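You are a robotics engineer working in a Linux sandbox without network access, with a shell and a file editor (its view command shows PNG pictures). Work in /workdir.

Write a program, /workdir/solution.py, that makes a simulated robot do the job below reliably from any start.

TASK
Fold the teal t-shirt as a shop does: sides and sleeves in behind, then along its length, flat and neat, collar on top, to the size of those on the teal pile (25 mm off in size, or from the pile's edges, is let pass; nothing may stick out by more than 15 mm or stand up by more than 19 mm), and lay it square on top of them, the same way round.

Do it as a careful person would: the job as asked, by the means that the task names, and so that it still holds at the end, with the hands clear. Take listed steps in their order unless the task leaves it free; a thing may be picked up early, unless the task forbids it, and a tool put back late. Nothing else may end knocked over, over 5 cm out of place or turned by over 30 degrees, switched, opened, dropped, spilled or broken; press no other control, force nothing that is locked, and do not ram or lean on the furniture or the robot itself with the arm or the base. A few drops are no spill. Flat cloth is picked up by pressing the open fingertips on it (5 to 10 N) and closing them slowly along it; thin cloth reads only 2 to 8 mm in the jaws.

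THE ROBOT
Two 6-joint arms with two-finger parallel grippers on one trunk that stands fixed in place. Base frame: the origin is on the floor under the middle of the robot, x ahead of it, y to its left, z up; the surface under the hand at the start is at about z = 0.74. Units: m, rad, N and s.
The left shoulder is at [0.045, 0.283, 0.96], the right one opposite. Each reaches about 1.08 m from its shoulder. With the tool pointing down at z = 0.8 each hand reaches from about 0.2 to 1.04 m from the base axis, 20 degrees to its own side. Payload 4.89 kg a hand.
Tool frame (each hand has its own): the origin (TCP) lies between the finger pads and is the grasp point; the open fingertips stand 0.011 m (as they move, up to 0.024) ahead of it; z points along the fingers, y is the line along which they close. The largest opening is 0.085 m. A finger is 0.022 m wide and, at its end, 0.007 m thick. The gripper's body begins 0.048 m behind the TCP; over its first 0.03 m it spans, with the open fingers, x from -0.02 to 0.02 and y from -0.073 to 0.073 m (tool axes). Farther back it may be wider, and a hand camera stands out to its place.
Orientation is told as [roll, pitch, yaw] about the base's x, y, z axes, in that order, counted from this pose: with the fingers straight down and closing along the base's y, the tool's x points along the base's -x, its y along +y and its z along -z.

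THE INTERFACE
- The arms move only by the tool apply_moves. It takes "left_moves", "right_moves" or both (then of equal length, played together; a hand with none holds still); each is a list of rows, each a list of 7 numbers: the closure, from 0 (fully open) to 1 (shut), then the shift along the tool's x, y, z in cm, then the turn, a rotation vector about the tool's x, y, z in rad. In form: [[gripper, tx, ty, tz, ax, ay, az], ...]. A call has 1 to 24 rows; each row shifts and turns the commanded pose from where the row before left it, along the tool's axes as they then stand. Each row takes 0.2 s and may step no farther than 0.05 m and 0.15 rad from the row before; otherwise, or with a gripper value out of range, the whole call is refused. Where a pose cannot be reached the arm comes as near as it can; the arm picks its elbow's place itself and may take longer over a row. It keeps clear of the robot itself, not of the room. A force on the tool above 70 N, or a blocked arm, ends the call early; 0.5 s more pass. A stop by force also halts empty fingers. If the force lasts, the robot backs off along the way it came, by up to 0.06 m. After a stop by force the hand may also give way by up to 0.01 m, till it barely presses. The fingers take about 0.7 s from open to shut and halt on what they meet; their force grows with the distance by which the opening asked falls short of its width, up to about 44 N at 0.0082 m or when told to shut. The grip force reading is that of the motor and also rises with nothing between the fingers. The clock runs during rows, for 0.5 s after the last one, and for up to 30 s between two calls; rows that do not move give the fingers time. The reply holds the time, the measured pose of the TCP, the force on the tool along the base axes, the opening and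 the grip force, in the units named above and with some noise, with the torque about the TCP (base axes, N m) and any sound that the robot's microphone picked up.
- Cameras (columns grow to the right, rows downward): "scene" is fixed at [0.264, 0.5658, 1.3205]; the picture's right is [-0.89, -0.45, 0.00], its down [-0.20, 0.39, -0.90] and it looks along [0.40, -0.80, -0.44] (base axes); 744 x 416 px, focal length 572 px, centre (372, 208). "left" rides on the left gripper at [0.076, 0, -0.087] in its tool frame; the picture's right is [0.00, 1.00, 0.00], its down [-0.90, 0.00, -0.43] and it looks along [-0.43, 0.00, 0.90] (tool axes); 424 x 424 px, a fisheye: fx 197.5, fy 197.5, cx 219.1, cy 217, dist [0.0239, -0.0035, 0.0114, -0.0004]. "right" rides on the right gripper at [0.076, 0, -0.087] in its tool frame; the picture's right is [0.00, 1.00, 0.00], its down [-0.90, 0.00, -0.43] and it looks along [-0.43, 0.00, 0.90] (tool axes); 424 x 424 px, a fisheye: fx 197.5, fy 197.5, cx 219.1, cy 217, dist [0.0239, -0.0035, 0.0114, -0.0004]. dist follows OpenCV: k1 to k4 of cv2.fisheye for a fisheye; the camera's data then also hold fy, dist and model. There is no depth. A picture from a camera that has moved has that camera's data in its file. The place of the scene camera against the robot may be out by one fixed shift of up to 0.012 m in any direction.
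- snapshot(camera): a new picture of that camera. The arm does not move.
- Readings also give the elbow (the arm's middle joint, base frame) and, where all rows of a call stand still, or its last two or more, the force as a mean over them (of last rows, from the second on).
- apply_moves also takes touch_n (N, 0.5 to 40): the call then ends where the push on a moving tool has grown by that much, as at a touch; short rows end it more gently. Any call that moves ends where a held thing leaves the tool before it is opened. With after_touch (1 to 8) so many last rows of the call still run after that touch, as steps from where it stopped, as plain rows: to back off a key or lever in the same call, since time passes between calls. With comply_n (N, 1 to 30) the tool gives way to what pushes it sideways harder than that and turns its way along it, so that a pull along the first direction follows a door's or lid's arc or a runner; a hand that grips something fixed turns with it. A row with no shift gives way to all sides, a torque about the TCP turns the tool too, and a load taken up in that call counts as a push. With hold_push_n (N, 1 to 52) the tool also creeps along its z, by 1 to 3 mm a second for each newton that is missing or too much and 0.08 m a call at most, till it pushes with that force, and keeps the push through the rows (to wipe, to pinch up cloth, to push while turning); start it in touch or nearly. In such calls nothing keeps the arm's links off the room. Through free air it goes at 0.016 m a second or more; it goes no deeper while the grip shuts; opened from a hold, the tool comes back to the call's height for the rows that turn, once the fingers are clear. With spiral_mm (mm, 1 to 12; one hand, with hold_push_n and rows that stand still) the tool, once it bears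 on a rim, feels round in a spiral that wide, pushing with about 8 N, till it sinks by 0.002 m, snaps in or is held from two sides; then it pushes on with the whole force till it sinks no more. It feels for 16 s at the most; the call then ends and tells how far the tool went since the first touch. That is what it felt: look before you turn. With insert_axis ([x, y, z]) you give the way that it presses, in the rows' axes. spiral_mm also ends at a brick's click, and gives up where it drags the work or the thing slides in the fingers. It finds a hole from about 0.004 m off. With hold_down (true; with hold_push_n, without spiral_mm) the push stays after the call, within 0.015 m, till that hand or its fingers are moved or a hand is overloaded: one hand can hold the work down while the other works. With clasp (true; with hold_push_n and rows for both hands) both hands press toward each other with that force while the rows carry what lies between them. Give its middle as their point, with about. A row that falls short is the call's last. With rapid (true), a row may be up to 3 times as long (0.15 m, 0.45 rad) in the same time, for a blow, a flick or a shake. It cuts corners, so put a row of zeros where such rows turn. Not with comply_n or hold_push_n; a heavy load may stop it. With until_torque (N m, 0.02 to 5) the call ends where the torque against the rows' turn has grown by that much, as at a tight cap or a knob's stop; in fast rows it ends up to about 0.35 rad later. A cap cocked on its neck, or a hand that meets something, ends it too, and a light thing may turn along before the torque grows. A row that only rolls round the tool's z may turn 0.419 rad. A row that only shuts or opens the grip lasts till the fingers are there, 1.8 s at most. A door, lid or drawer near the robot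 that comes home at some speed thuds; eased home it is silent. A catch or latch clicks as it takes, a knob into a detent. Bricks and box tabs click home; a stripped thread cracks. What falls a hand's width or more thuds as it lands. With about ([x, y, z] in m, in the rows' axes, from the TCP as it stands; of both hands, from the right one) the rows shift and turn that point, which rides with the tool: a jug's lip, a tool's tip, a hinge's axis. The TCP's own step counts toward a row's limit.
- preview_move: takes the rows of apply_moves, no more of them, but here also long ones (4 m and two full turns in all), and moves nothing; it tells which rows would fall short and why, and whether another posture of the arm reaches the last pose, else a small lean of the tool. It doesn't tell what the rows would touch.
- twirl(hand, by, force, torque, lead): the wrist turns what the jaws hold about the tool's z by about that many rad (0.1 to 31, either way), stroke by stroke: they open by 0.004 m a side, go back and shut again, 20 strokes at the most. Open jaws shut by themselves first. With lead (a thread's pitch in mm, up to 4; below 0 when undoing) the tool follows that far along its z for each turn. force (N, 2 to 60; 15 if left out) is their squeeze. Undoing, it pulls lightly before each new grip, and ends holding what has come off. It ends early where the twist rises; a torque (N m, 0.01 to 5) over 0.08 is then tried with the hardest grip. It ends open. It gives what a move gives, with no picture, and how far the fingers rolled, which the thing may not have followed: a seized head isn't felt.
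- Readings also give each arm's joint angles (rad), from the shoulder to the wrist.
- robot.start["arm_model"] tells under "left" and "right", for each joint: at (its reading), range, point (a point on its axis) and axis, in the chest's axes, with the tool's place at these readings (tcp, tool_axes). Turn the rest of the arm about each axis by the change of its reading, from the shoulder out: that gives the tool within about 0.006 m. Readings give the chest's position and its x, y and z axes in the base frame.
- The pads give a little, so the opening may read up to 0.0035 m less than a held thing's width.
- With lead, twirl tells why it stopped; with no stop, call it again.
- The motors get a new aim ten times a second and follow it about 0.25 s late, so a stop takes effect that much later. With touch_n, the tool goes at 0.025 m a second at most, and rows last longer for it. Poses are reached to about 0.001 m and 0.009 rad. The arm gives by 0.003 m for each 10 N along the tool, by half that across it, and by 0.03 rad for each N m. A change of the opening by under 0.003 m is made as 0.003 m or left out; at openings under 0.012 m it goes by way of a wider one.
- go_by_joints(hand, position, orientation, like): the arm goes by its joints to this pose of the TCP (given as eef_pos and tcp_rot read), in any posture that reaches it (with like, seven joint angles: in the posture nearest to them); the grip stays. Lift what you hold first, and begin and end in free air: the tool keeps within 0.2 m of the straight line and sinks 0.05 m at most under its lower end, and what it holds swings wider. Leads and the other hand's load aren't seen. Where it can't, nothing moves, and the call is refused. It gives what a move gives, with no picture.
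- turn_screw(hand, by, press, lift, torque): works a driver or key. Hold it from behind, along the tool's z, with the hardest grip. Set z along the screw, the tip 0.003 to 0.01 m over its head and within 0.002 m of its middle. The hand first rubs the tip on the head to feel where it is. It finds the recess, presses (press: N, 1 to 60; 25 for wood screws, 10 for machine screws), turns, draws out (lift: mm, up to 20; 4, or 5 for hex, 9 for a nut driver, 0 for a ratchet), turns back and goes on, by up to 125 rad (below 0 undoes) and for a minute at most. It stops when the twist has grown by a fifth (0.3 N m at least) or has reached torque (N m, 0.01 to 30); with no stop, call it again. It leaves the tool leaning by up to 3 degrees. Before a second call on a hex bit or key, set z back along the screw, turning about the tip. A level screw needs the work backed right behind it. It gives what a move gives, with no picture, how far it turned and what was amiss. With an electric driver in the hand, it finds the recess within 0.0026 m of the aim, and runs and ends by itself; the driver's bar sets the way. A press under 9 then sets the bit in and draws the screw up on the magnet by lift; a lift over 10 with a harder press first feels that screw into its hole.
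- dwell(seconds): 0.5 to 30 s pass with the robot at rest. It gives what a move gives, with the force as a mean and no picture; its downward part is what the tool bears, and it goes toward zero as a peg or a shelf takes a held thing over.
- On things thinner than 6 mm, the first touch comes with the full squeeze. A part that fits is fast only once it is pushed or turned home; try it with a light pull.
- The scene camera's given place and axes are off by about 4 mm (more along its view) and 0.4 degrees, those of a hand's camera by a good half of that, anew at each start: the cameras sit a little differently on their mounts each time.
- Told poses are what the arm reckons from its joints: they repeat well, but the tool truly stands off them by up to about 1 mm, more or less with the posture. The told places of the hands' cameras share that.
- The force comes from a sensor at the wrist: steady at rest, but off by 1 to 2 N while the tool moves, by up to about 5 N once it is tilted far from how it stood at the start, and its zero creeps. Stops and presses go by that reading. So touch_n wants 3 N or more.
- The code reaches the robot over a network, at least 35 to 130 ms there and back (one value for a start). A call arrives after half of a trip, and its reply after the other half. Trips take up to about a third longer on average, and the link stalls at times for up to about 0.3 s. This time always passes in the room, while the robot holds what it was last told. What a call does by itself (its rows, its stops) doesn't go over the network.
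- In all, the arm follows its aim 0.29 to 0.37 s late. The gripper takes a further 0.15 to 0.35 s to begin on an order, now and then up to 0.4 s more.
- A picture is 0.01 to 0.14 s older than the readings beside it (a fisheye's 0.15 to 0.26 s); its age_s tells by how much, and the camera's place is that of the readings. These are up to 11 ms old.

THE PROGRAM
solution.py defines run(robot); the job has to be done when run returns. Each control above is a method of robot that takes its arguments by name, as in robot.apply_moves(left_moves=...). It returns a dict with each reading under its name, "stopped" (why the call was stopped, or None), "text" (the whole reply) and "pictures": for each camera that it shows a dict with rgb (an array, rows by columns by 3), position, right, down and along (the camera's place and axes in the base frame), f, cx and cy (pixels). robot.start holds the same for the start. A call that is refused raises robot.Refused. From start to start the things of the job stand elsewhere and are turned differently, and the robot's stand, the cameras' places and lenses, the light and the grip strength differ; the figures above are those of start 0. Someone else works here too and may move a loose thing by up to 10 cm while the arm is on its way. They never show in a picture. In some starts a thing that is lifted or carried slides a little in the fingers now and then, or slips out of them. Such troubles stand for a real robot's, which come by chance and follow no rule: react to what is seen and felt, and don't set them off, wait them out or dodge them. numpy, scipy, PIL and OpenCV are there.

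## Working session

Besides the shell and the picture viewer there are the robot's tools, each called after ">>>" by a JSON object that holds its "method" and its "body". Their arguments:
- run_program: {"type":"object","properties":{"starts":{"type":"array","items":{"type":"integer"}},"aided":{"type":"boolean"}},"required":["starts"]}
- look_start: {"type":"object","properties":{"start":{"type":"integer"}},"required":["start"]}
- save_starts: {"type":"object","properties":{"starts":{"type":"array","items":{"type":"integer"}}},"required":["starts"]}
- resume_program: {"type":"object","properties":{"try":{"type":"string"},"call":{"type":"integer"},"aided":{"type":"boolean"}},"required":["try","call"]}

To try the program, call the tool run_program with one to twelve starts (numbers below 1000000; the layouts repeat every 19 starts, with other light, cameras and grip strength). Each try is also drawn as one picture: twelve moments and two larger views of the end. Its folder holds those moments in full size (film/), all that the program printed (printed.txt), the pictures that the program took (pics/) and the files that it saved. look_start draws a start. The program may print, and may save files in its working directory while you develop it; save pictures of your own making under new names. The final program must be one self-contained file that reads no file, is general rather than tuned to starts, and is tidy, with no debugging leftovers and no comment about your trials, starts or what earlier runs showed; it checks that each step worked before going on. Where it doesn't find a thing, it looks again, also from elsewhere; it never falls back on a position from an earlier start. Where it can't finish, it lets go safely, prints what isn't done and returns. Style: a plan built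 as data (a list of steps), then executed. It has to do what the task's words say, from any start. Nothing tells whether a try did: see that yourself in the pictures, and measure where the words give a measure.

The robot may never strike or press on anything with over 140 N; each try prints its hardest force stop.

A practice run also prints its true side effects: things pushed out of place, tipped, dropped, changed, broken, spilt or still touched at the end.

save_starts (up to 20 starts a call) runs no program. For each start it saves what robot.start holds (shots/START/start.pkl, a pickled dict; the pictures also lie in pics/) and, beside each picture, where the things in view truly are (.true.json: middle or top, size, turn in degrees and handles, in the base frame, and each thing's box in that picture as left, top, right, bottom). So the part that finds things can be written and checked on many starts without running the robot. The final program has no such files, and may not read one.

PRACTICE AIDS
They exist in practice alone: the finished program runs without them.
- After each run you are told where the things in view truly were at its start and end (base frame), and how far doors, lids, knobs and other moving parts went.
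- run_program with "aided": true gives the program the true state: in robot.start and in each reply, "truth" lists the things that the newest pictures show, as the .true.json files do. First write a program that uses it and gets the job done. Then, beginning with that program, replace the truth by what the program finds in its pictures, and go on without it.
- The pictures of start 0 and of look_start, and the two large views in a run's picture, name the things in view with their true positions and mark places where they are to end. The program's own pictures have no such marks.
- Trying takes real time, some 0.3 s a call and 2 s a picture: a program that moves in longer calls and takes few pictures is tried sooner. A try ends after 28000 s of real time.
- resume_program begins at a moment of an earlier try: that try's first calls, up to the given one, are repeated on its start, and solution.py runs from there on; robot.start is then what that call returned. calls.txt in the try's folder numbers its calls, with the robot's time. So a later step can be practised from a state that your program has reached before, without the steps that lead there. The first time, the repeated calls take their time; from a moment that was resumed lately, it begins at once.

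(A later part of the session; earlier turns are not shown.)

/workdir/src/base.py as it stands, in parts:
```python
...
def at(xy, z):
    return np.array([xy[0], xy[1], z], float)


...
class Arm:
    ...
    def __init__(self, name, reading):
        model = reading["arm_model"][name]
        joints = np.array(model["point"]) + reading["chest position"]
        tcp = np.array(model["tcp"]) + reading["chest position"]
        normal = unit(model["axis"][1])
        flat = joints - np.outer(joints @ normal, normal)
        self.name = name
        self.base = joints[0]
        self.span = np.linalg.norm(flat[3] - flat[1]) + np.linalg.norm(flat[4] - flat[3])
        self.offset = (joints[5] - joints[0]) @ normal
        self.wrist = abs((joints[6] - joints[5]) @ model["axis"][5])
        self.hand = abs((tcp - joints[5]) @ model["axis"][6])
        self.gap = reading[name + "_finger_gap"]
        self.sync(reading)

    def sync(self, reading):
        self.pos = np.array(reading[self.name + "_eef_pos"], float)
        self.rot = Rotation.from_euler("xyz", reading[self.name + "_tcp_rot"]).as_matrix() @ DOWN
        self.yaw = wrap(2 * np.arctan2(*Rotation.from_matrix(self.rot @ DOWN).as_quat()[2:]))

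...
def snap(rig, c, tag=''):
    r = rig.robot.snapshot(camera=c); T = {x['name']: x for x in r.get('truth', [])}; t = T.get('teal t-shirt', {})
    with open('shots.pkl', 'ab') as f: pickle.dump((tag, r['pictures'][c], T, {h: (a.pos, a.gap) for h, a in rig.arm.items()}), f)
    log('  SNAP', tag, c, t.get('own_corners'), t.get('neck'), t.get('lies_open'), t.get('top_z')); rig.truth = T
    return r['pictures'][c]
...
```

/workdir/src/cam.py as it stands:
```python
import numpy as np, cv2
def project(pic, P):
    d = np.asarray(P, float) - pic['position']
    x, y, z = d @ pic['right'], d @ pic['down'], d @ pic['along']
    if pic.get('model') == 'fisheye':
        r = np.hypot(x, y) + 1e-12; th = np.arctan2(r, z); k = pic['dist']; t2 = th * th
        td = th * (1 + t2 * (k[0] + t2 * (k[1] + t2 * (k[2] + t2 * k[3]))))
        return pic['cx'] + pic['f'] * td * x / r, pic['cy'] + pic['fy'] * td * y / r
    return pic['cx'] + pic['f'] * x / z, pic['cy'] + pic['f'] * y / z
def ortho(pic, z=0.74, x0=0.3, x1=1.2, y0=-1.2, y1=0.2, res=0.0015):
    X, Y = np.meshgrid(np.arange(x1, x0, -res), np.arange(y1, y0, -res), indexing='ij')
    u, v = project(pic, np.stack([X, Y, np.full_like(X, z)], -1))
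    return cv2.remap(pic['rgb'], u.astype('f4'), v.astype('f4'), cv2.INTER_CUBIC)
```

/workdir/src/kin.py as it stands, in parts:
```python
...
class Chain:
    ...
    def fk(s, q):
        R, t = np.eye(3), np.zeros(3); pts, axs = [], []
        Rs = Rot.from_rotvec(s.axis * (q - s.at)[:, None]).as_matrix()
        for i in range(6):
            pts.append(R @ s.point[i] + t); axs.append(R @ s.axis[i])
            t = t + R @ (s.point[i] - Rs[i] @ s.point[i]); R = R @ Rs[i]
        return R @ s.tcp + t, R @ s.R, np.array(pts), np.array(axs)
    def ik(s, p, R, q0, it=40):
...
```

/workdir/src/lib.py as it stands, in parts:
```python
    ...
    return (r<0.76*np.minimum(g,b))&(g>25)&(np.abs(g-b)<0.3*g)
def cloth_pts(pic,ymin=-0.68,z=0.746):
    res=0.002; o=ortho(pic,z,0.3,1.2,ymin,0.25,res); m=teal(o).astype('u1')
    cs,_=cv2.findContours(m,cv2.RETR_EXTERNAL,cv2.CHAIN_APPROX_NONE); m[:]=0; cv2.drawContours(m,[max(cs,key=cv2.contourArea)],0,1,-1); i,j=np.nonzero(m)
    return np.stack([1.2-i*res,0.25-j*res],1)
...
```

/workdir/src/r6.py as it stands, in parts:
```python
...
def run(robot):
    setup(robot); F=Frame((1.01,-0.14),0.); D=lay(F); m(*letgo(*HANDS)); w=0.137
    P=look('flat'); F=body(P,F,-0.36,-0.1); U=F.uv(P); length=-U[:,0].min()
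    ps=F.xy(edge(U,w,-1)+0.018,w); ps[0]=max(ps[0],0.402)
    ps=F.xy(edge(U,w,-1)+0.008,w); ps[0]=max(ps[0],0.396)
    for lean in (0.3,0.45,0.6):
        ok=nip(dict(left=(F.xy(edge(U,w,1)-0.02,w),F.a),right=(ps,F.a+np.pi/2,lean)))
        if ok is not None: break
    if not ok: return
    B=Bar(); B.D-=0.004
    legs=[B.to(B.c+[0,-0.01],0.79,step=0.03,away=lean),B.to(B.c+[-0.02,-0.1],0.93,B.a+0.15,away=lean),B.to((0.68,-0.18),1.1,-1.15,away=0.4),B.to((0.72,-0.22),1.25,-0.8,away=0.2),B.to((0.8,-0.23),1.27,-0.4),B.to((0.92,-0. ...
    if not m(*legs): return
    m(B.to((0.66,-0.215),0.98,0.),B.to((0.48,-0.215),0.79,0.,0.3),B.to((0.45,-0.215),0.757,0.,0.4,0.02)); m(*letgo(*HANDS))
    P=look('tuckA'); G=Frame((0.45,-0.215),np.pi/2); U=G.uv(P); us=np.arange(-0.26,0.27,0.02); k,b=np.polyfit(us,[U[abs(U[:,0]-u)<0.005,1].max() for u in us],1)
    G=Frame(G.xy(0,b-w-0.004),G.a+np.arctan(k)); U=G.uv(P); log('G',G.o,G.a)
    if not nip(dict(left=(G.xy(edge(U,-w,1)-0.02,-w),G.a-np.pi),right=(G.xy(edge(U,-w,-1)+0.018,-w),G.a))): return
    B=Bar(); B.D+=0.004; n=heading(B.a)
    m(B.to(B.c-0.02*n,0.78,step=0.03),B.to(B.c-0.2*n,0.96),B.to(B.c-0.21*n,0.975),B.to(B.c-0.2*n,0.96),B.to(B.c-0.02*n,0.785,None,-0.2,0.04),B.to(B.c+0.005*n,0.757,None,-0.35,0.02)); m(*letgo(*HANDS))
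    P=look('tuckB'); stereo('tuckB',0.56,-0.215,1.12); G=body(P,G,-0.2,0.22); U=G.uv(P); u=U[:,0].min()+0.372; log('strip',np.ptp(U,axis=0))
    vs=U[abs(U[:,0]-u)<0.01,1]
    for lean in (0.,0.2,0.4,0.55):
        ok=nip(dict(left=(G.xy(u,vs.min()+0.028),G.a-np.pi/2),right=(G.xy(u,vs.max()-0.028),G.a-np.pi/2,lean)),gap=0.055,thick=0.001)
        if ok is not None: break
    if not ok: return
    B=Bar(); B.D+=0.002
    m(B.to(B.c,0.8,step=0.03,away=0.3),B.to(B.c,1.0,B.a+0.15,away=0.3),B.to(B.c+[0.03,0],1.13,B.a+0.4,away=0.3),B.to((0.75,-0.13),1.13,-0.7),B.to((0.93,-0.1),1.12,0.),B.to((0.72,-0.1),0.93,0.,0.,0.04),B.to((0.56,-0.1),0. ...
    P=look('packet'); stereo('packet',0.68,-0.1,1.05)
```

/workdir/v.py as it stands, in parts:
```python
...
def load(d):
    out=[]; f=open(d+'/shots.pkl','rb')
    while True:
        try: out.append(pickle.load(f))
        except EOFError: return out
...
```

View /workdir/tmp/a.png

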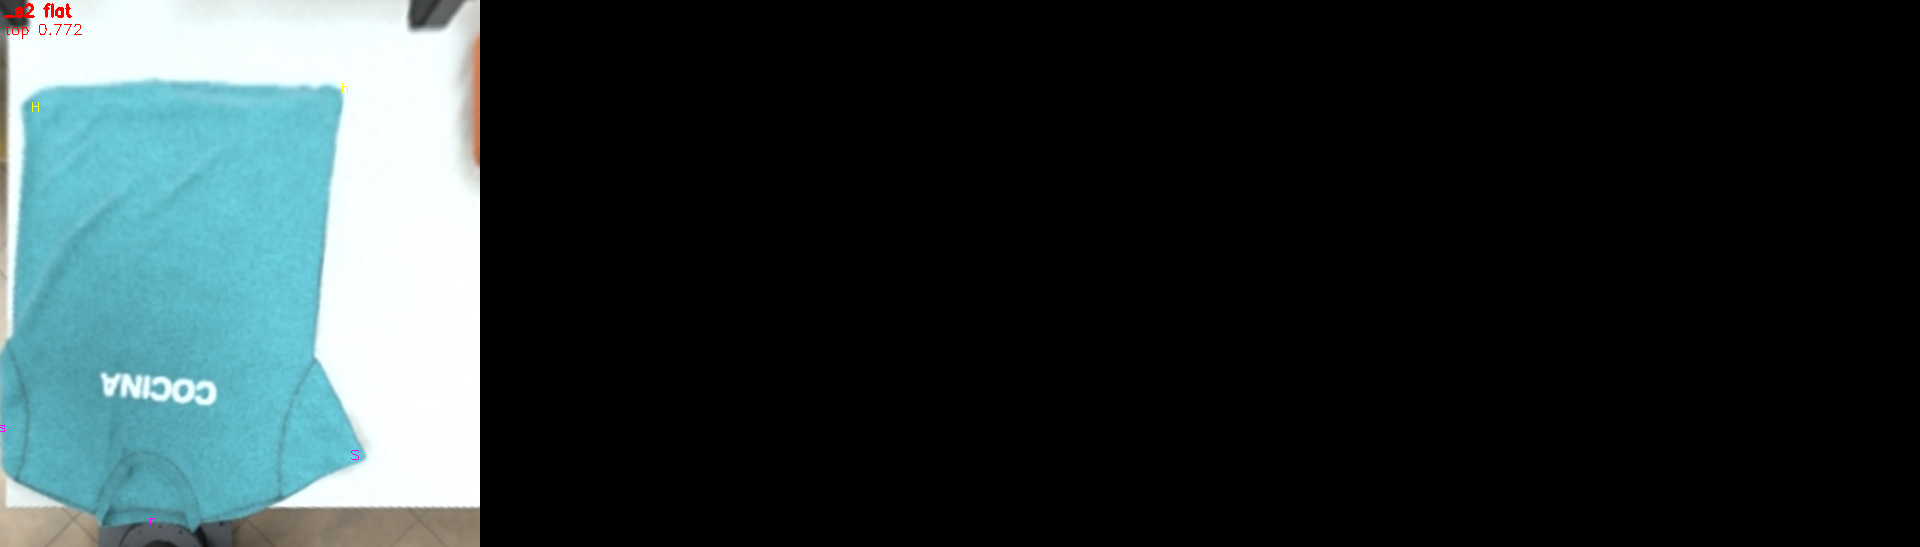

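```bash
cd /workdir; tail -1 runs/019_start2/log.txt; tail -4 runs/019_start2/calls.txt; cat src/kin.py
```

```text
[175] 103.5 rows 26 dt 6.2 ('l', [0.9028, 0.0595, 1.2864], [-1.5, -1.3, -1.3], 0.004) ('r', [0.6854, -0.5008, 1.2897], [1.1, 1.3, -0.9], 0.0024) ['left', 'right']  ['right hand out of reach, approached as far as the arm can: row 1 (row 1: joint 6 at its end (1 is at the shoulder); short by 0.034 m and 0.105 rad)']
35 92.3 s preview_move
36 97.3 s apply_moves
37 102.4 s apply_moves
38 103.5 s apply_moves
import numpy as np
from scipy.spatial.transform import Rotation as Rot
class Chain:
    def __init__(s, model, chest):
        keep = [i for i in range(7) if np.linalg.norm(model['axis'][i]) > 0.5]
        s.keep = keep
        s.at = np.array(model['at'])[keep]; s.lo, s.hi = np.array(model['range'])[keep].T
        s.point = np.array(model['point'])[keep] + chest
        ax = np.array(model['axis'])[keep]; s.axis = ax / np.linalg.norm(ax, axis=1)[:, None]
        s.tcp = np.array(model['tcp']) + chest; s.R = Rot.from_matrix(np.array(model['tool_axes']).T).as_matrix()
    def fk(s, q):
        R, t = np.eye(3), np.zeros(3); pts, axs = [], []
        Rs = Rot.from_rotvec(s.axis * (q - s.at)[:, None]).as_matrix()
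        for i in range(6):
            pts.append(R @ s.point[i] + t); axs.append(R @ s.axis[i])
            t = t + R @ (s.point[i] - Rs[i] @ s.point[i]); R = R @ Rs[i]
        return R @ s.tcp + t, R @ s.R, np.array(pts), np.array(axs)
    def ik(s, p, R, q0, it=40):
        q = np.array(q0, float)
        for _ in range(it):
            pc, Rc, pts, axs = s.fk(q)
            e = np.r_[p - pc, 0.3 * Rot.from_matrix(R @ Rc.T).as_rotvec()]
            if np.linalg.norm(e) < 3e-4: return q, True
            J = np.vstack([np.cross(axs, pc - pts).T, 0.3 * axs.T])
            dq = J.T @ np.linalg.solve(J @ J.T + 1e-4 * np.eye(6), e)
            q = np.clip(q + dq * min(1, 0.3 / np.abs(dq).max()), s.lo, s.hi)
        return q, False
```

```bash
cd /workdir; cat mock0.py | head -50; cat > mock.py <<'EOF'
"""kinematic dry run: joint limits, reach, rough arm-arm distance"""
import sys,pickle,numpy as np; sys.path.insert(0,'src'); from kin import Chain
from scipy.spatial.transform import Rotation as Rot
DOWN=np.diag([-1.,1,-1])
def segd(a,b,c,d):
    t=np.linspace(0,1,12)[:,None]; P=a+(b-a)*t; Q=c+(d-c)*t; return np.linalg.norm(P[:,None]-Q[None],axis=2).min()
class Mock:
    class Refused(Exception): pass
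    def __init__(s,start=0):
        s.start=pickle.load(open(f'shots/{start}/start.pkl','rb')); s.ch={h:Chain(s.start['arm_model'][h],np.array(s.start['chest position'])) for h in ('left','right')}
        s.q={h:c.at.copy() for h,c in s.ch.items()}; s.pose={h:c.fk(c.at)[:2] for h,c in s.ch.items()}; s.gap={h:0.085 for h in s.ch}; s.t=0; s.quiet=False
    def read(s):
        r=dict(time_s=s.t,stopped=None,text='')
        for h in s.ch:
            p,R=s.pose[h]; r.update({h+'_eef_pos':list(p.round(4)),h+'_tcp_rot':list(Rot.from_matrix(R@DOWN).as_euler('xyz')),h+'_force':[0,0,0],h+'_finger_gap':max(s.gap[h],0.003),h+'_joint angles':list(np.insert(s.q[h],2,0))})
        return r
    def apply_moves(s,left_moves=None,right_moves=None,**k):
        rows={h:r for h,r in (('left',left_moves),('right',right_moves)) if r is not None}; n=len(next(iter(rows.values()))); assert n<=24; bad=[]; near=9
        for i in range(n):
            for h,r in rows.items():
                row=np.array(r[i]); assert np.linalg.norm(row[1:4])<=(15 if k.get('rapid') else 5) and np.linalg.norm(row[4:])<=(0.45 if k.get('rapid') else 0.15),row
                p,R=s.pose[h]; p=p+R@row[1:4]/100; R=R@Rot.from_rotvec(row[4:]).as_matrix(); s.pose[h]=(p,R); s.gap[h]=0.085*(1-row[0]); s.q[h],ok=s.ch[h].ik(p,R,s.q[h])
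                if not ok: bad.append((h,i,tuple(p.round(2)),tuple(s.q[h].round(2))))
            sk={h:np.vstack([s.ch[h].fk(s.q[h])[2][1:],s.pose[h][0]]) for h in s.ch}
            d=min(segd(*sk['left'][a:a+2],*sk['right'][b:b+2]) for a in range(5) for b in range(5))
            if d<near: near,where=d,(i,tuple(s.pose['left'][0].round(2)),tuple(s.pose['right'][0].round(2)))
        s.t+=0.2*n+0.7
        if not s.quiet and (bad or near<0.2): print('t %.1f'%s.t,'BAD' if bad else '',str(bad[:1]).replace('np.float64',''),len(bad),'near %.3f'%near,str(where).replace('np.float64',''))
        return s.read()
    def preview_move(s,**k): return dict(text='every row is in reach')
    def snapshot(s,camera): return dict(s.read(),pictures=s.start['pictures'])
def rect(x0,x1,y0,y1): return np.stack(np.meshgrid(np.arange(x0,x1,0.002),np.arange(y0,y1,0.002)),-1).reshape(-1,2)
def dry(shapes,pre=None):
    import os; g={}; exec(open('solution.py').read(),g); r=Mock(); g['log']=lambda *a:None; g['snap']=lambda rig,c,tag='':tag; g['cloth_pts']=lambda tag,**k:shapes[tag]
    if pre:
        g['setup'](r); pre(g); r.start={**r.start,**r.read()}
    g['run'](r); print('end',r.t); return g,r
def hemhold(g): g['m'](dict(left=g['To']((0.6,0.05,1.44),0.),right=g['To']((0.6,-0.43,1.44),0.)))
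EOF
sed -i 's/for lean in (0.3,0.45,0.6):/for lean in (0.3,0.45):/; s/right=(ps,F.a+np.pi\/2,lean)/right=(ps,F.a-np.pi\/2,-lean)/' src/r6.py; cat src/base.py src/cam.py src/lib.py src/r6.py > solution.py
python3 -c "
from mock import *
dry(dict(flat=rect(0.37,1.027,-0.34,0.11),tuckA=rect(0.45,0.82,-0.56,0.1),tuckB=rect(0.45,0.73,-0.56,0.1),packet=rect(.5,.87,-.24,.04)),hemhold)"
```

```text
# kinematic dry run
import sys,pickle,json,numpy as np; sys.path.insert(0,'/workdir/src')
from kin import Chain; from scipy.spatial.transform import Rotation as Rot
R0=np.diag([-1.,1,-1])
class Robot:
    class Refused(Exception): pass
    def __init__(s,n=1):
        s.start=pickle.load(open(f'/workdir/shots/{n}/start.pkl','rb')); s.t=0
        s.C={h:Chain(s.start['arm_model'][h],np.array(s.start['chest position'])) for h in ('left','right')}
        s.q={h:c.at.copy() for h,c in s.C.items()}; s.p={h:np.array(s.start[h+'_eef_pos']) for h in s.C}; s.R={h:R0.copy() for h in s.C}
        s.sh=pickle.load(open(f'/workdir/runs/004_start{n}/shots.pkl','rb')); s.start['truth']=s.sh[0][1]
    def apply_moves(s,rapid=False,touch_n=None,**k):
        r=dict(stopped=None,text='')
        for h in s.C:
            rows=k.get(h+'_moves',[]); assert len(rows)<=24
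            for w in rows:
                w=np.array(w); assert np.linalg.norm(w[1:4])<=(15 if rapid else 5) and np.linalg.norm(w[4:])<=(.45 if rapid else .15),w
                s.p[h]=s.p[h]+s.R[h]@w[1:4]/100; s.R[h]=s.R[h]@Rot.from_rotvec(w[4:]).as_matrix()
                s.q[h],ok=s.C[h].ik(s.p[h],s.R[h],s.q[h])
                if not ok: print('!!UNREACH',s.t,h,s.p[h].round(2),s.q[h].round(2))
            r.update({h+'_eef_pos':list(map(float,s.p[h].round(3))),h+'_tcp_rot':list(Rot.from_matrix(s.R[h]@R0).as_euler('xyz')),h+'_force':[0,0,0],h+'_finger_gap':0.003,h+'_grasp_force':0})
        s.t+=0.7+0.2*max(len(v) for kk,v in k.items() if 'moves' in kk); r['time_s']=s.t
        return r
    def snapshot(s,camera): return dict(pictures={camera:s.sh[0][0]},truth=s.sh[1][1]+s.sh[0][1]+([dict(name='folded teal t-shirt',centre=[0.51,-0.14,0.77],yaw=-90)] if N[0]>4 else []))
N=[0]
def fake(*a,**k):
    import solution as S
    N[0]+=1; n=N[0]
    def rect(x0,x1,y0,y1): return np.stack(np.meshgrid(np.arange(x0,x1,.002),np.arange(y0,y1,.002)),-1).reshape(-1,2)
    if n==1: return rect(.55,.65,-.4,-.05)
    if n==2: return rect(.55,.65,-.35,.2)
    if n==3: return np.vstack([rect(.43,.5,-.62,.1),rect(.5,.88,-.42,-.2)])
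    if n==4: return rect(.43,.9,-.48,-.03)
    A=sys.argv[1] not in '14'; F=S.Frame((1.07,-0.06),np.radians(8.5)) if A else S.Frame((1.06,-.125),np.radians(4))
    U=np.vstack([rect(-.67,0,-.228,.228),rect(-.58,-.5,-.32,.32)]) if n==5 else rect(-.67,0,-.143,.143) if A or n==7 else np.vstack([rect(-.67,0,-.143,.143),rect(-.2,0,-.22,.22)])
    if n>=(7 if A else 8): U=rect(-.32,.05,-.143,.143)
    if sys.argv[1]=='5' and n==7: U=rect(-.67,-.3,-.143,.143)
    return F.o+U@F.M
if __name__=='__main__':
    import os; os.chdir('/workdir/tmp'); os.system('rm -f log.txt shots.pkl'); sys.path.insert(0,'..'); import solution; solution.cloth_pts=fake; r=Robot(int(sys.argv[1])); solution.run(r); print('t',r.t)
t 43.4  [] 0 near 0.181 (5, ((0.7), (-0.19), (0.84)), ((0.48), (-0.19), (0.84)))
t 48.9  [] 0 near 0.198 (0, ((0.7), (-0.19), (0.79)), ((0.48), (-0.19), (0.79)))
end 59.29999999999999
```

>>> {"method": "resume_program", "body": {"try": "007_start2", "call": 30, "aided": true}}

```text
start 2: the program ran to its end; ended at 158 s after 37 calls; force stops 0; side effects: pile tray was pushed out of place; uniform basket was pushed out of place; picture: runs/020_start2/film.png
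truly, at the start (base frame, m): teal t-shirt middle [0.535, -0.02, 0.788], its own corners (two of the hem, then the upper outer ends) [[0.543, -0.114, 0.748], [0.516, -0.009, 0.746], [0.665, -0.101, 0.756], [0.475, -0.089, 0.745]], the middle of its top edge [0.568, 0.091, 0.748], 12% lying open; laundry basket middle [0.558, -0.012, 0.782], turned -90.0 degrees
truly, at the end (base frame, m): teal t-shirt middle [0.666, -0.089, 0.757], its own corners (two of the hem, then the upper outer ends) [[0.729, 0.044, 0.742], [0.766, -0.175, 0.744], [0.743, -0.125, 0.742], [0.738, -0.057, 0.743]], the middle of its top edge [0.877, -0.119, 0.745], 34% lying open
truly, parts that move: label roll turns from 0 (shut) to 360 (open) degrees: 0 at the start, 0 to 0 on the way, 0 at the end
```

```bash
cd /workdir; python3 q.py
```

```text
[139] body [ 1.02705485 -0.13495465] -4.682901446607962 -0.6747029497355889
[139] nip left [1.00445363 0.00435559] -0.14832761011318193 0.55
[139] nip right [0.40431478 0.05351568] -1.652528375584611 -0.3
[249] nipped [0.0048, 0.0024] [[-1.9, 0.7, 6.8], [2.6, 0.2, 9.7]]
[520] G [ 0.56085185 -0.215     ] 1.573909869847359
[520] nip left [0.69687798 0.09799641] -1.567682783742434 0.0
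[520] nip right [ 0.69872119 -0.49399767] 1.573909869847359 0.0
[632] nipped [0.0036, 0.004] [[-0.8, -0.1, 6.6], [-0.7, 0.6, 6.9]]
[816] body [0.55659632 0.12392459] 89.90576311543421 -0.678013471156586
[816] strip [0.68234118 0.2952167 ]
[816] nip left [ 0.65798967 -0.18225606] -0.001644743912495028 0.0
[816] nip right [ 0.44998373 -0.18191394] -0.001644743912494917 0.0
[934] nipped [0.0068, 0.0064] [[-0.9, -0.2, 8.5], [0.3, -1.6, 10.9]]
```

View /workdir/tmp/a.png

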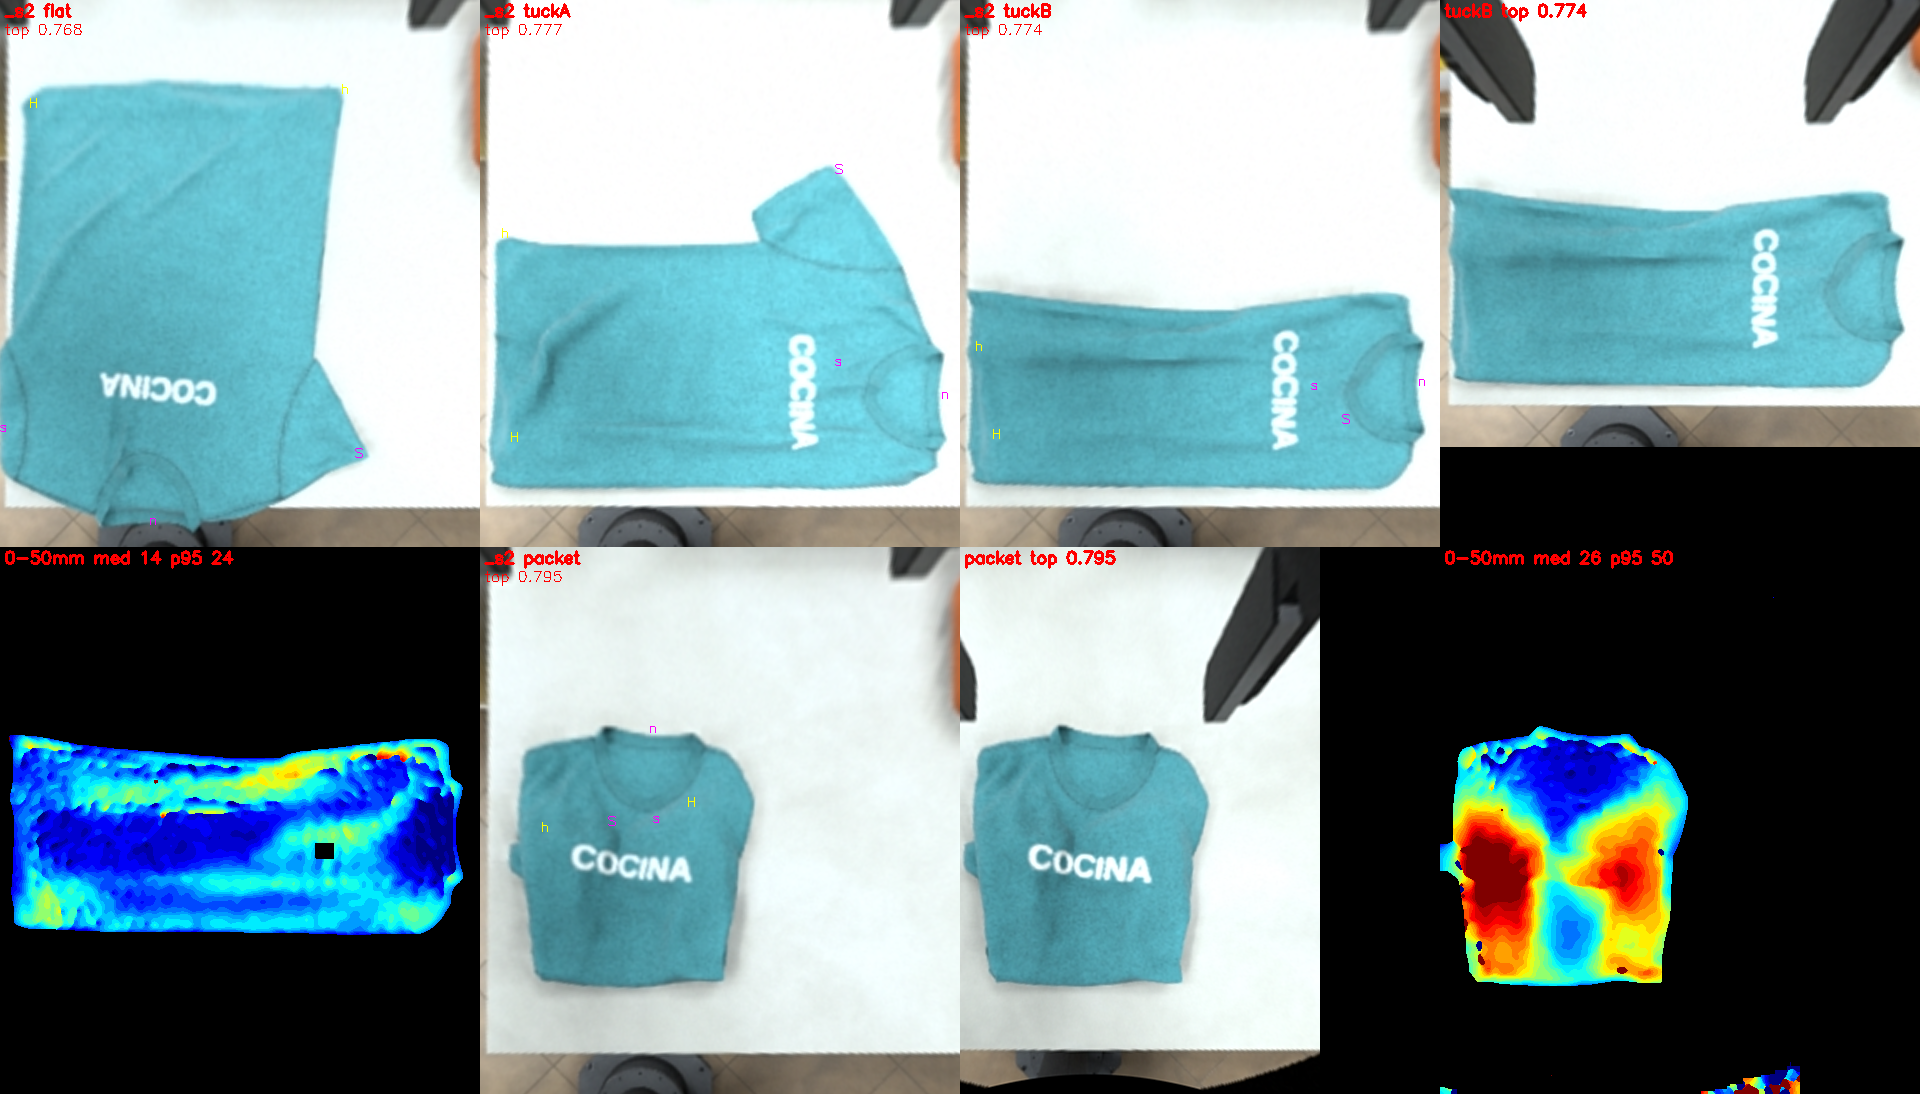

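```bash
cd /workdir; ls; ls runs; wc -l src/*; cat src/base.py src/cam.py
```

```text
mock.py
mock0.py
pics
q.py
runs
shots
show.py
solution.py
src
start0
tmp
v.py
w.py
002_start0
003_start0
004_start1
004_start10
004_start11
004_start12
004_start2
004_start3
004_start4
004_start5
004_start6
004_start7
004_start8
004_start9
005_start1
005_start6
006_start0
006_start1
006_start2
006_start3
006_start4
006_start5
007_start0
007_start1
007_start2
007_start3
007_start4
007_start5
008_start2
009_start1
010_start0
010_start1
010_start2
010_start3
010_start4
010_start5
011_start2
012_start2
013_start2
014_start2
015_start2
016_start0
017_start2
018_start2
019_start2
020_start2
  187 src/base.py
   13 src/cam.py
   57 src/exp1.py
   66 src/exp2.py
  123 src/exp3.py
   27 src/kin.py
  105 src/lib.py
   20 src/p1.py
   19 src/r1.py
   22 src/r2.py
   15 src/r3.py
   21 src/r4.py
   22 src/r5.py
   28 src/r6.py
  725 total
import pickle, time
import cv2
import numpy as np
from scipy.spatial.transform import Rotation

HANDS = ("left", "right")
OTHER = {"left": "right", "right": "left"}
SIDE = {"left": 1.0, "right": -1.0}
UP = np.array([0.0, 0.0, 1.0])
DOWN = np.diag([-1.0, 1.0, -1.0])
OPEN = 0.085
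TABLE = 0.74


def unit(v):
    v = np.asarray(v, float)
    return v / (np.linalg.norm(v) + 1e-12)


def heading(angle):
    return np.array([np.cos(angle), np.sin(angle)])


def angle_of(v):
    return float(np.arctan2(v[1], v[0]))


def left_of(v):
    return np.array([-v[1], v[0]])


def wrap(angle, period=2 * np.pi):
    return (angle + period / 2) % period - period / 2


def at(xy, z):
    return np.array([xy[0], xy[1], z], float)


def tool(yaw=0.0, lean=0.0, toward=0.0):
    """Fingers down and turned by yaw, then leant so that they point along the heading `toward`."""
    tilt = Rotation.from_rotvec(-lean * at(left_of(heading(toward)), 0.0))
    return (tilt * Rotation.from_rotvec(yaw * UP)).as_matrix() @ DOWN


def tip_ahead(gap):
    """How far the fingertips stand ahead of the TCP at this opening."""
    return 0.024 - 0.0572 + np.sqrt(0.0572 ** 2 - (gap / 2 - 0.0053) ** 2)


class Arm:
    """One arm: its commanded pose and what it can reach."""

    def __init__(self, name, reading):
        model = reading["arm_model"][name]
        joints = np.array(model["point"]) + reading["chest position"]
        tcp = np.array(model["tcp"]) + reading["chest position"]
        normal = unit(model["axis"][1])
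        flat = joints - np.outer(joints @ normal, normal)
        self.name = name
        self.base = joints[0]
        self.span = np.linalg.norm(flat[3] - flat[1]) + np.linalg.norm(flat[4] - flat[3])
        self.offset = (joints[5] - joints[0]) @ normal
        self.wrist = abs((joints[6] - joints[5]) @ model["axis"][5])
        self.hand = abs((tcp - joints[5]) @ model["axis"][6])
        self.gap = reading[name + "_finger_gap"]
        self.sync(reading)

    def sync(self, reading):
        self.pos = np.array(reading[self.name + "_eef_pos"], float)
        self.rot = Rotation.from_euler("xyz", reading[self.name + "_tcp_rot"]).as_matrix() @ DOWN
        self.yaw = wrap(2 * np.arctan2(*Rotation.from_matrix(self.rot @ DOWN).as_quat()[2:]))

    def bearing(self, p):
        return angle_of(np.asarray(p)[:2] - self.base[:2])

    def slack(self, p, rot):
        """By how much the arm is longer than this pose needs."""
        centre = p - self.hand * rot[:, 2] - self.base
        plane = angle_of(centre) - np.arcsin(np.clip(self.offset / np.linalg.norm(centre[:2]), -1, 1))
        normal = at(left_of(heading(plane)), 0.0)
        forearm_end = centre - self.offset * normal - self.wrist * unit(np.cross(rot[:, 2], normal))
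        return self.span - np.linalg.norm(forearm_end)

    def upright(self, p, yaw):
        """The most upright tool that reaches p with ease."""
        options = [tool(yaw, lean, self.bearing(p)) for lean in np.arange(0.0, 1.9, 0.1)]
        slacks = np.array([self.slack(p, rot) for rot in options])
        return options[int(np.argmax(slacks >= min(0.025, slacks.max() - 0.004)))]

    def level(self, p, closing):
        """A tool with both fingertips level at p, closing as nearly along `closing` as the reach allows."""
        bearing = self.bearing(p)
        wanted = bearing + wrap(angle_of(closing) - np.pi / 2 - bearing, np.pi)
        options = [(lean + abs(yaw - wanted) / 2, yaw, lean)
                   for yaw in np.linspace(wanted, bearing, 6) for lean in np.arange(0.0, 0.76, 0.05)]
        for _, yaw, lean in sorted(options):
            rot = tool(yaw, lean, yaw)
            if self.slack(at(p, TABLE) - 0.02 * rot[:, 2], rot) > 0.008:
                return yaw, lean
        return bearing, 0.75


class To:
    """Where a hand is to be at the end of a leg; what is left out stays as it is."""

    def __init__(self, pos=None, gap=None, yaw=None, rot=None):
        self.pos, self.gap, self.yaw, self.rot = pos, gap, yaw, rot


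class Rig:
    def __init__(self, robot):
        self.robot = robot
        self.reading = robot.start
        self.arm = {name: Arm(name, MODEL if 'arm_model' not in robot.start else robot.start) for name in HANDS}
        for arm in self.arm.values():
            arm.sync(robot.start); arm.gap = robot.start[arm.name + "_finger_gap"]
            if arm.gap < 0.015: arm.gap = 0.0

    def rows(self, leg):
        """The rows of one straight leg, for both hands."""
        step, count, ends = leg.get("step", 0.13), leg.get("rows", 1), {}
        for name, arm in self.arm.items():
            to = leg.get(name, To())
            arm.yaw = arm.yaw if to.yaw is None else to.yaw
            pos = arm.pos if to.pos is None else np.asarray(to.pos, float)
            rot = to.rot if to.rot is not None else arm.rot if to.pos is None else arm.upright(pos, arm.yaw)
            turn = Rotation.from_matrix(arm.rot.T @ rot).as_rotvec()
            ends[name] = pos, rot, turn, arm.gap if to.gap is None else to.gap
            count = max(count, int(np.ceil(np.linalg.norm(pos - arm.pos) / step - 1e-6)),
                        int(np.ceil(np.linalg.norm(turn) / leg.get("turn", 0.4))))
        rows = {}
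        for name, arm in self.arm.items():
            pos, rot, turn, gap = ends[name]
            axes = arm.rot @ Rotation.from_rotvec(np.outer(np.arange(count) / count, turn)).as_matrix()
            closure = float(np.clip(1 - gap / OPEN, 0, 1))
            rows[name] = [[closure, *map(float, 100 * (pos - arm.pos) @ a / count), *map(float, turn / count)]
                          for a in axes]
            arm.pos, arm.rot, arm.gap = pos, rot, gap
        return rows

    def move(self, *legs, **options):
        """Plays the legs in as few calls as possible; tells whether the hands got there."""
        used = [name for name in HANDS if any(name in leg for leg in legs)]
        parts = [self.rows(leg) for leg in legs]
        rows = {name: [row for part in parts for row in part[name]] for name in used}
        t0 = self.reading['time_s']
        for first in range(0, len(rows[used[0]]), 24):
            batch = {name + "_moves": rows[name][first:first + 24] for name in used}
            sizes = np.concatenate(list(batch.values()))
            if np.linalg.norm(sizes[:, 1:4], axis=1).max() > 4.95 or np.linalg.norm(sizes[:, 4:], axis=1).max() > 0.149:
                batch["rapid"] = True
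            self.reading = self.robot.apply_moves(**batch, **options)
            if self.reading["stopped"]:
                break
        missed = [name for name in used if np.linalg.norm(self.reading[name + "_eef_pos"] - self.arm[name].pos) > 0.015]
        r = self.reading
        log('%5.1f rows %d dt %.1f' % (r['time_s'], len(rows[used[0]]), r['time_s'] - t0), *[(h[0], r[h + '_eef_pos'], r[h + '_force'], r[h + '_finger_gap']) for h in used], missed or '', r['stopped'] or '', [l for l in r['text'].split('\n') if l and not any(l.startswith(q) for q in ('left_', 'right_', 'time_s', 'chest')) and 'joints allow' not in l] or '')
        if missed or self.reading["stopped"]:
            for name in used:
                self.arm[name].sync(self.reading)
            return False
        return True

    def reaches(self, *legs):
        """Whether both arms could play the legs, clear of each other."""
        kept = {name: dict(vars(arm)) for name, arm in self.arm.items()}
        parts = [self.rows({**leg, "step": 9.0, "turn": 9.0, "rows": 1}) for leg in legs]
        for name, arm in self.arm.items():
            vars(arm).update(kept[name])
        text = self.robot.preview_move(**{name + "_moves": [part[name][0] for part in parts] for name in HANDS})["text"]
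        if "fall short" in text: log('preview', text[:260].replace('\n', ' '))
        return "fall short" not in text

    def holds(self, name):
        return self.arm[name].gap == 0.0 and self.reading[name + "_finger_gap"] > 0.0007


T0 = time.time(); SHOTS = []
def log(*a):
    with open('log.txt', 'a') as f: print('[%d]' % (time.time() - T0), *a, file=f)
def snap(rig, c, tag=''):
    r = rig.robot.snapshot(camera=c); T = {x['name']: x for x in r.get('truth', [])}; t = T.get('teal t-shirt', {})
    with open('shots.pkl', 'ab') as f: pickle.dump((tag, r['pictures'][c], T, {h: (a.pos, a.gap) for h, a in rig.arm.items()}), f)
    log('  SNAP', tag, c, t.get('own_corners'), t.get('neck'), t.get('lies_open'), t.get('top_z')); rig.truth = T
    return r['pictures'][c]
MODEL = {'arm_model': {'left': {'at': [0.1103, 0.25691, 0.0, 1.57481, 1.8319, 1.57097, 0.1103], 'range': [[-2.96706, 2.96706], [-1.65806, 1.95477], [0.0, 0.0], [0.03491, 2.86234], [-1.15192, 4.76475], [-2.96706, 2.96706], [-3.05433, 3.05433]], 'point': [[0.06, 0.42, 0.0], [0.0448, 0.2828, 0.0], [0.0448, 0.2828, 0.0], [0.1665, 0.4011, 0.4111], [0.543, 0.3594, 0.3099], [0.529, 0.2332, 0.3099], [0.6284, 0.2222, 0.2099]], 'axis': [[0.0, 0.0, -1.0], [0.1101, 0.9939, 0.0], [0.0, 0.0, 0.0], [0.1101, 0.9939, 0.0], [-0.1101, -0.9939, 0.0], [0.9939, -0.1101, 0.0001], [-0.0002, -0.0002, 1.0]], 'slides': [False, False, False, False, False, False, False], 'tcp': [0.6284, 0.2222, 0.0679], 'tool_axes': [[-1.0, 0.0001, -0.0002], [0.0001, 1.0, 0.0002], [0.0002, 0.0002, -1.0]]}, 'right': {'at': [0.122, 0.14277, 0.0, 1.72491, 1.86733, 1.57062, 0.122], 'range': [[-2.96706, 2.96706], [-1.65806, 1.95477], [0.0, 0.0], [0.03491, 2.86234], [-1.15192, 4.76475], [-2.96706, 2.96706], [-3.05433, 3.05433]], 'point': [[0.06, -0.42, 0.0],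 [0.0432, -0.283, 0.0], [0.0432, -0.283, 0.0], [0.1192, -0.4057, 0.4207], [0.4912, -0.3601, 0.306], [0.4758, -0.234, 0.306], [0.575, -0.2218, 0.2059]], 'axis': [[0.0, 0.0, 1.0], [-0.1217, 0.9926, 0.0], [0.0, 0.0, 0.0], [-0.1217, 0.9926, 0.0], [0.1217, -0.9926, 0.0], [-0.9926, -0.1217, 0.0004], [-0.0004, 0.0002, -1.0]], 'slides': [False, False, False, False, False, False, False], 'tcp': [0.5749, -0.2218, 0.0639], 'tool_axes': [[-1.0, -0.0001, 0.0004], [-0.0001, 1.0, 0.0002], [-0.0004, 0.0002, -1.0]]}}, 'chest position': [-0.0, 0.0001, 0.96], 'left_eef_pos': [0.6285, 0.2222, 1.0278], 'right_eef_pos': [0.5748, -0.2219, 1.024], 'left_tcp_rot': [0.0, 0.0, 0.0], 'right_tcp_rot': [0.0, 0.0, 0.0], 'left_finger_gap': 0.0853, 'right_finger_gap': 0.0853}
import numpy as np, cv2
def project(pic, P):
    d = np.asarray(P, float) - pic['position']
    x, y, z = d @ pic['right'], d @ pic['down'], d @ pic['along']
    if pic.get('model') == 'fisheye':
        r = np.hypot(x, y) + 1e-12; th = np.arctan2(r, z); k = pic['dist']; t2 = th * th
        td = th * (1 + t2 * (k[0] + t2 * (k[1] + t2 * (k[2] + t2 * k[3]))))
        return pic['cx'] + pic['f'] * td * x / r, pic['cy'] + pic['fy'] * td * y / r
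    return pic['cx'] + pic['f'] * x / z, pic['cy'] + pic['f'] * y / z
def ortho(pic, z=0.74, x0=0.3, x1=1.2, y0=-1.2, y1=0.2, res=0.0015):
    X, Y = np.meshgrid(np.arange(x1, x0, -res), np.arange(y1, y0, -res), indexing='ij')
    u, v = project(pic, np.stack([X, Y, np.full_like(X, z)], -1))
    return cv2.remap(pic['rgb'], u.astype('f4'), v.astype('f4'), cv2.INTER_CUBIC)
```

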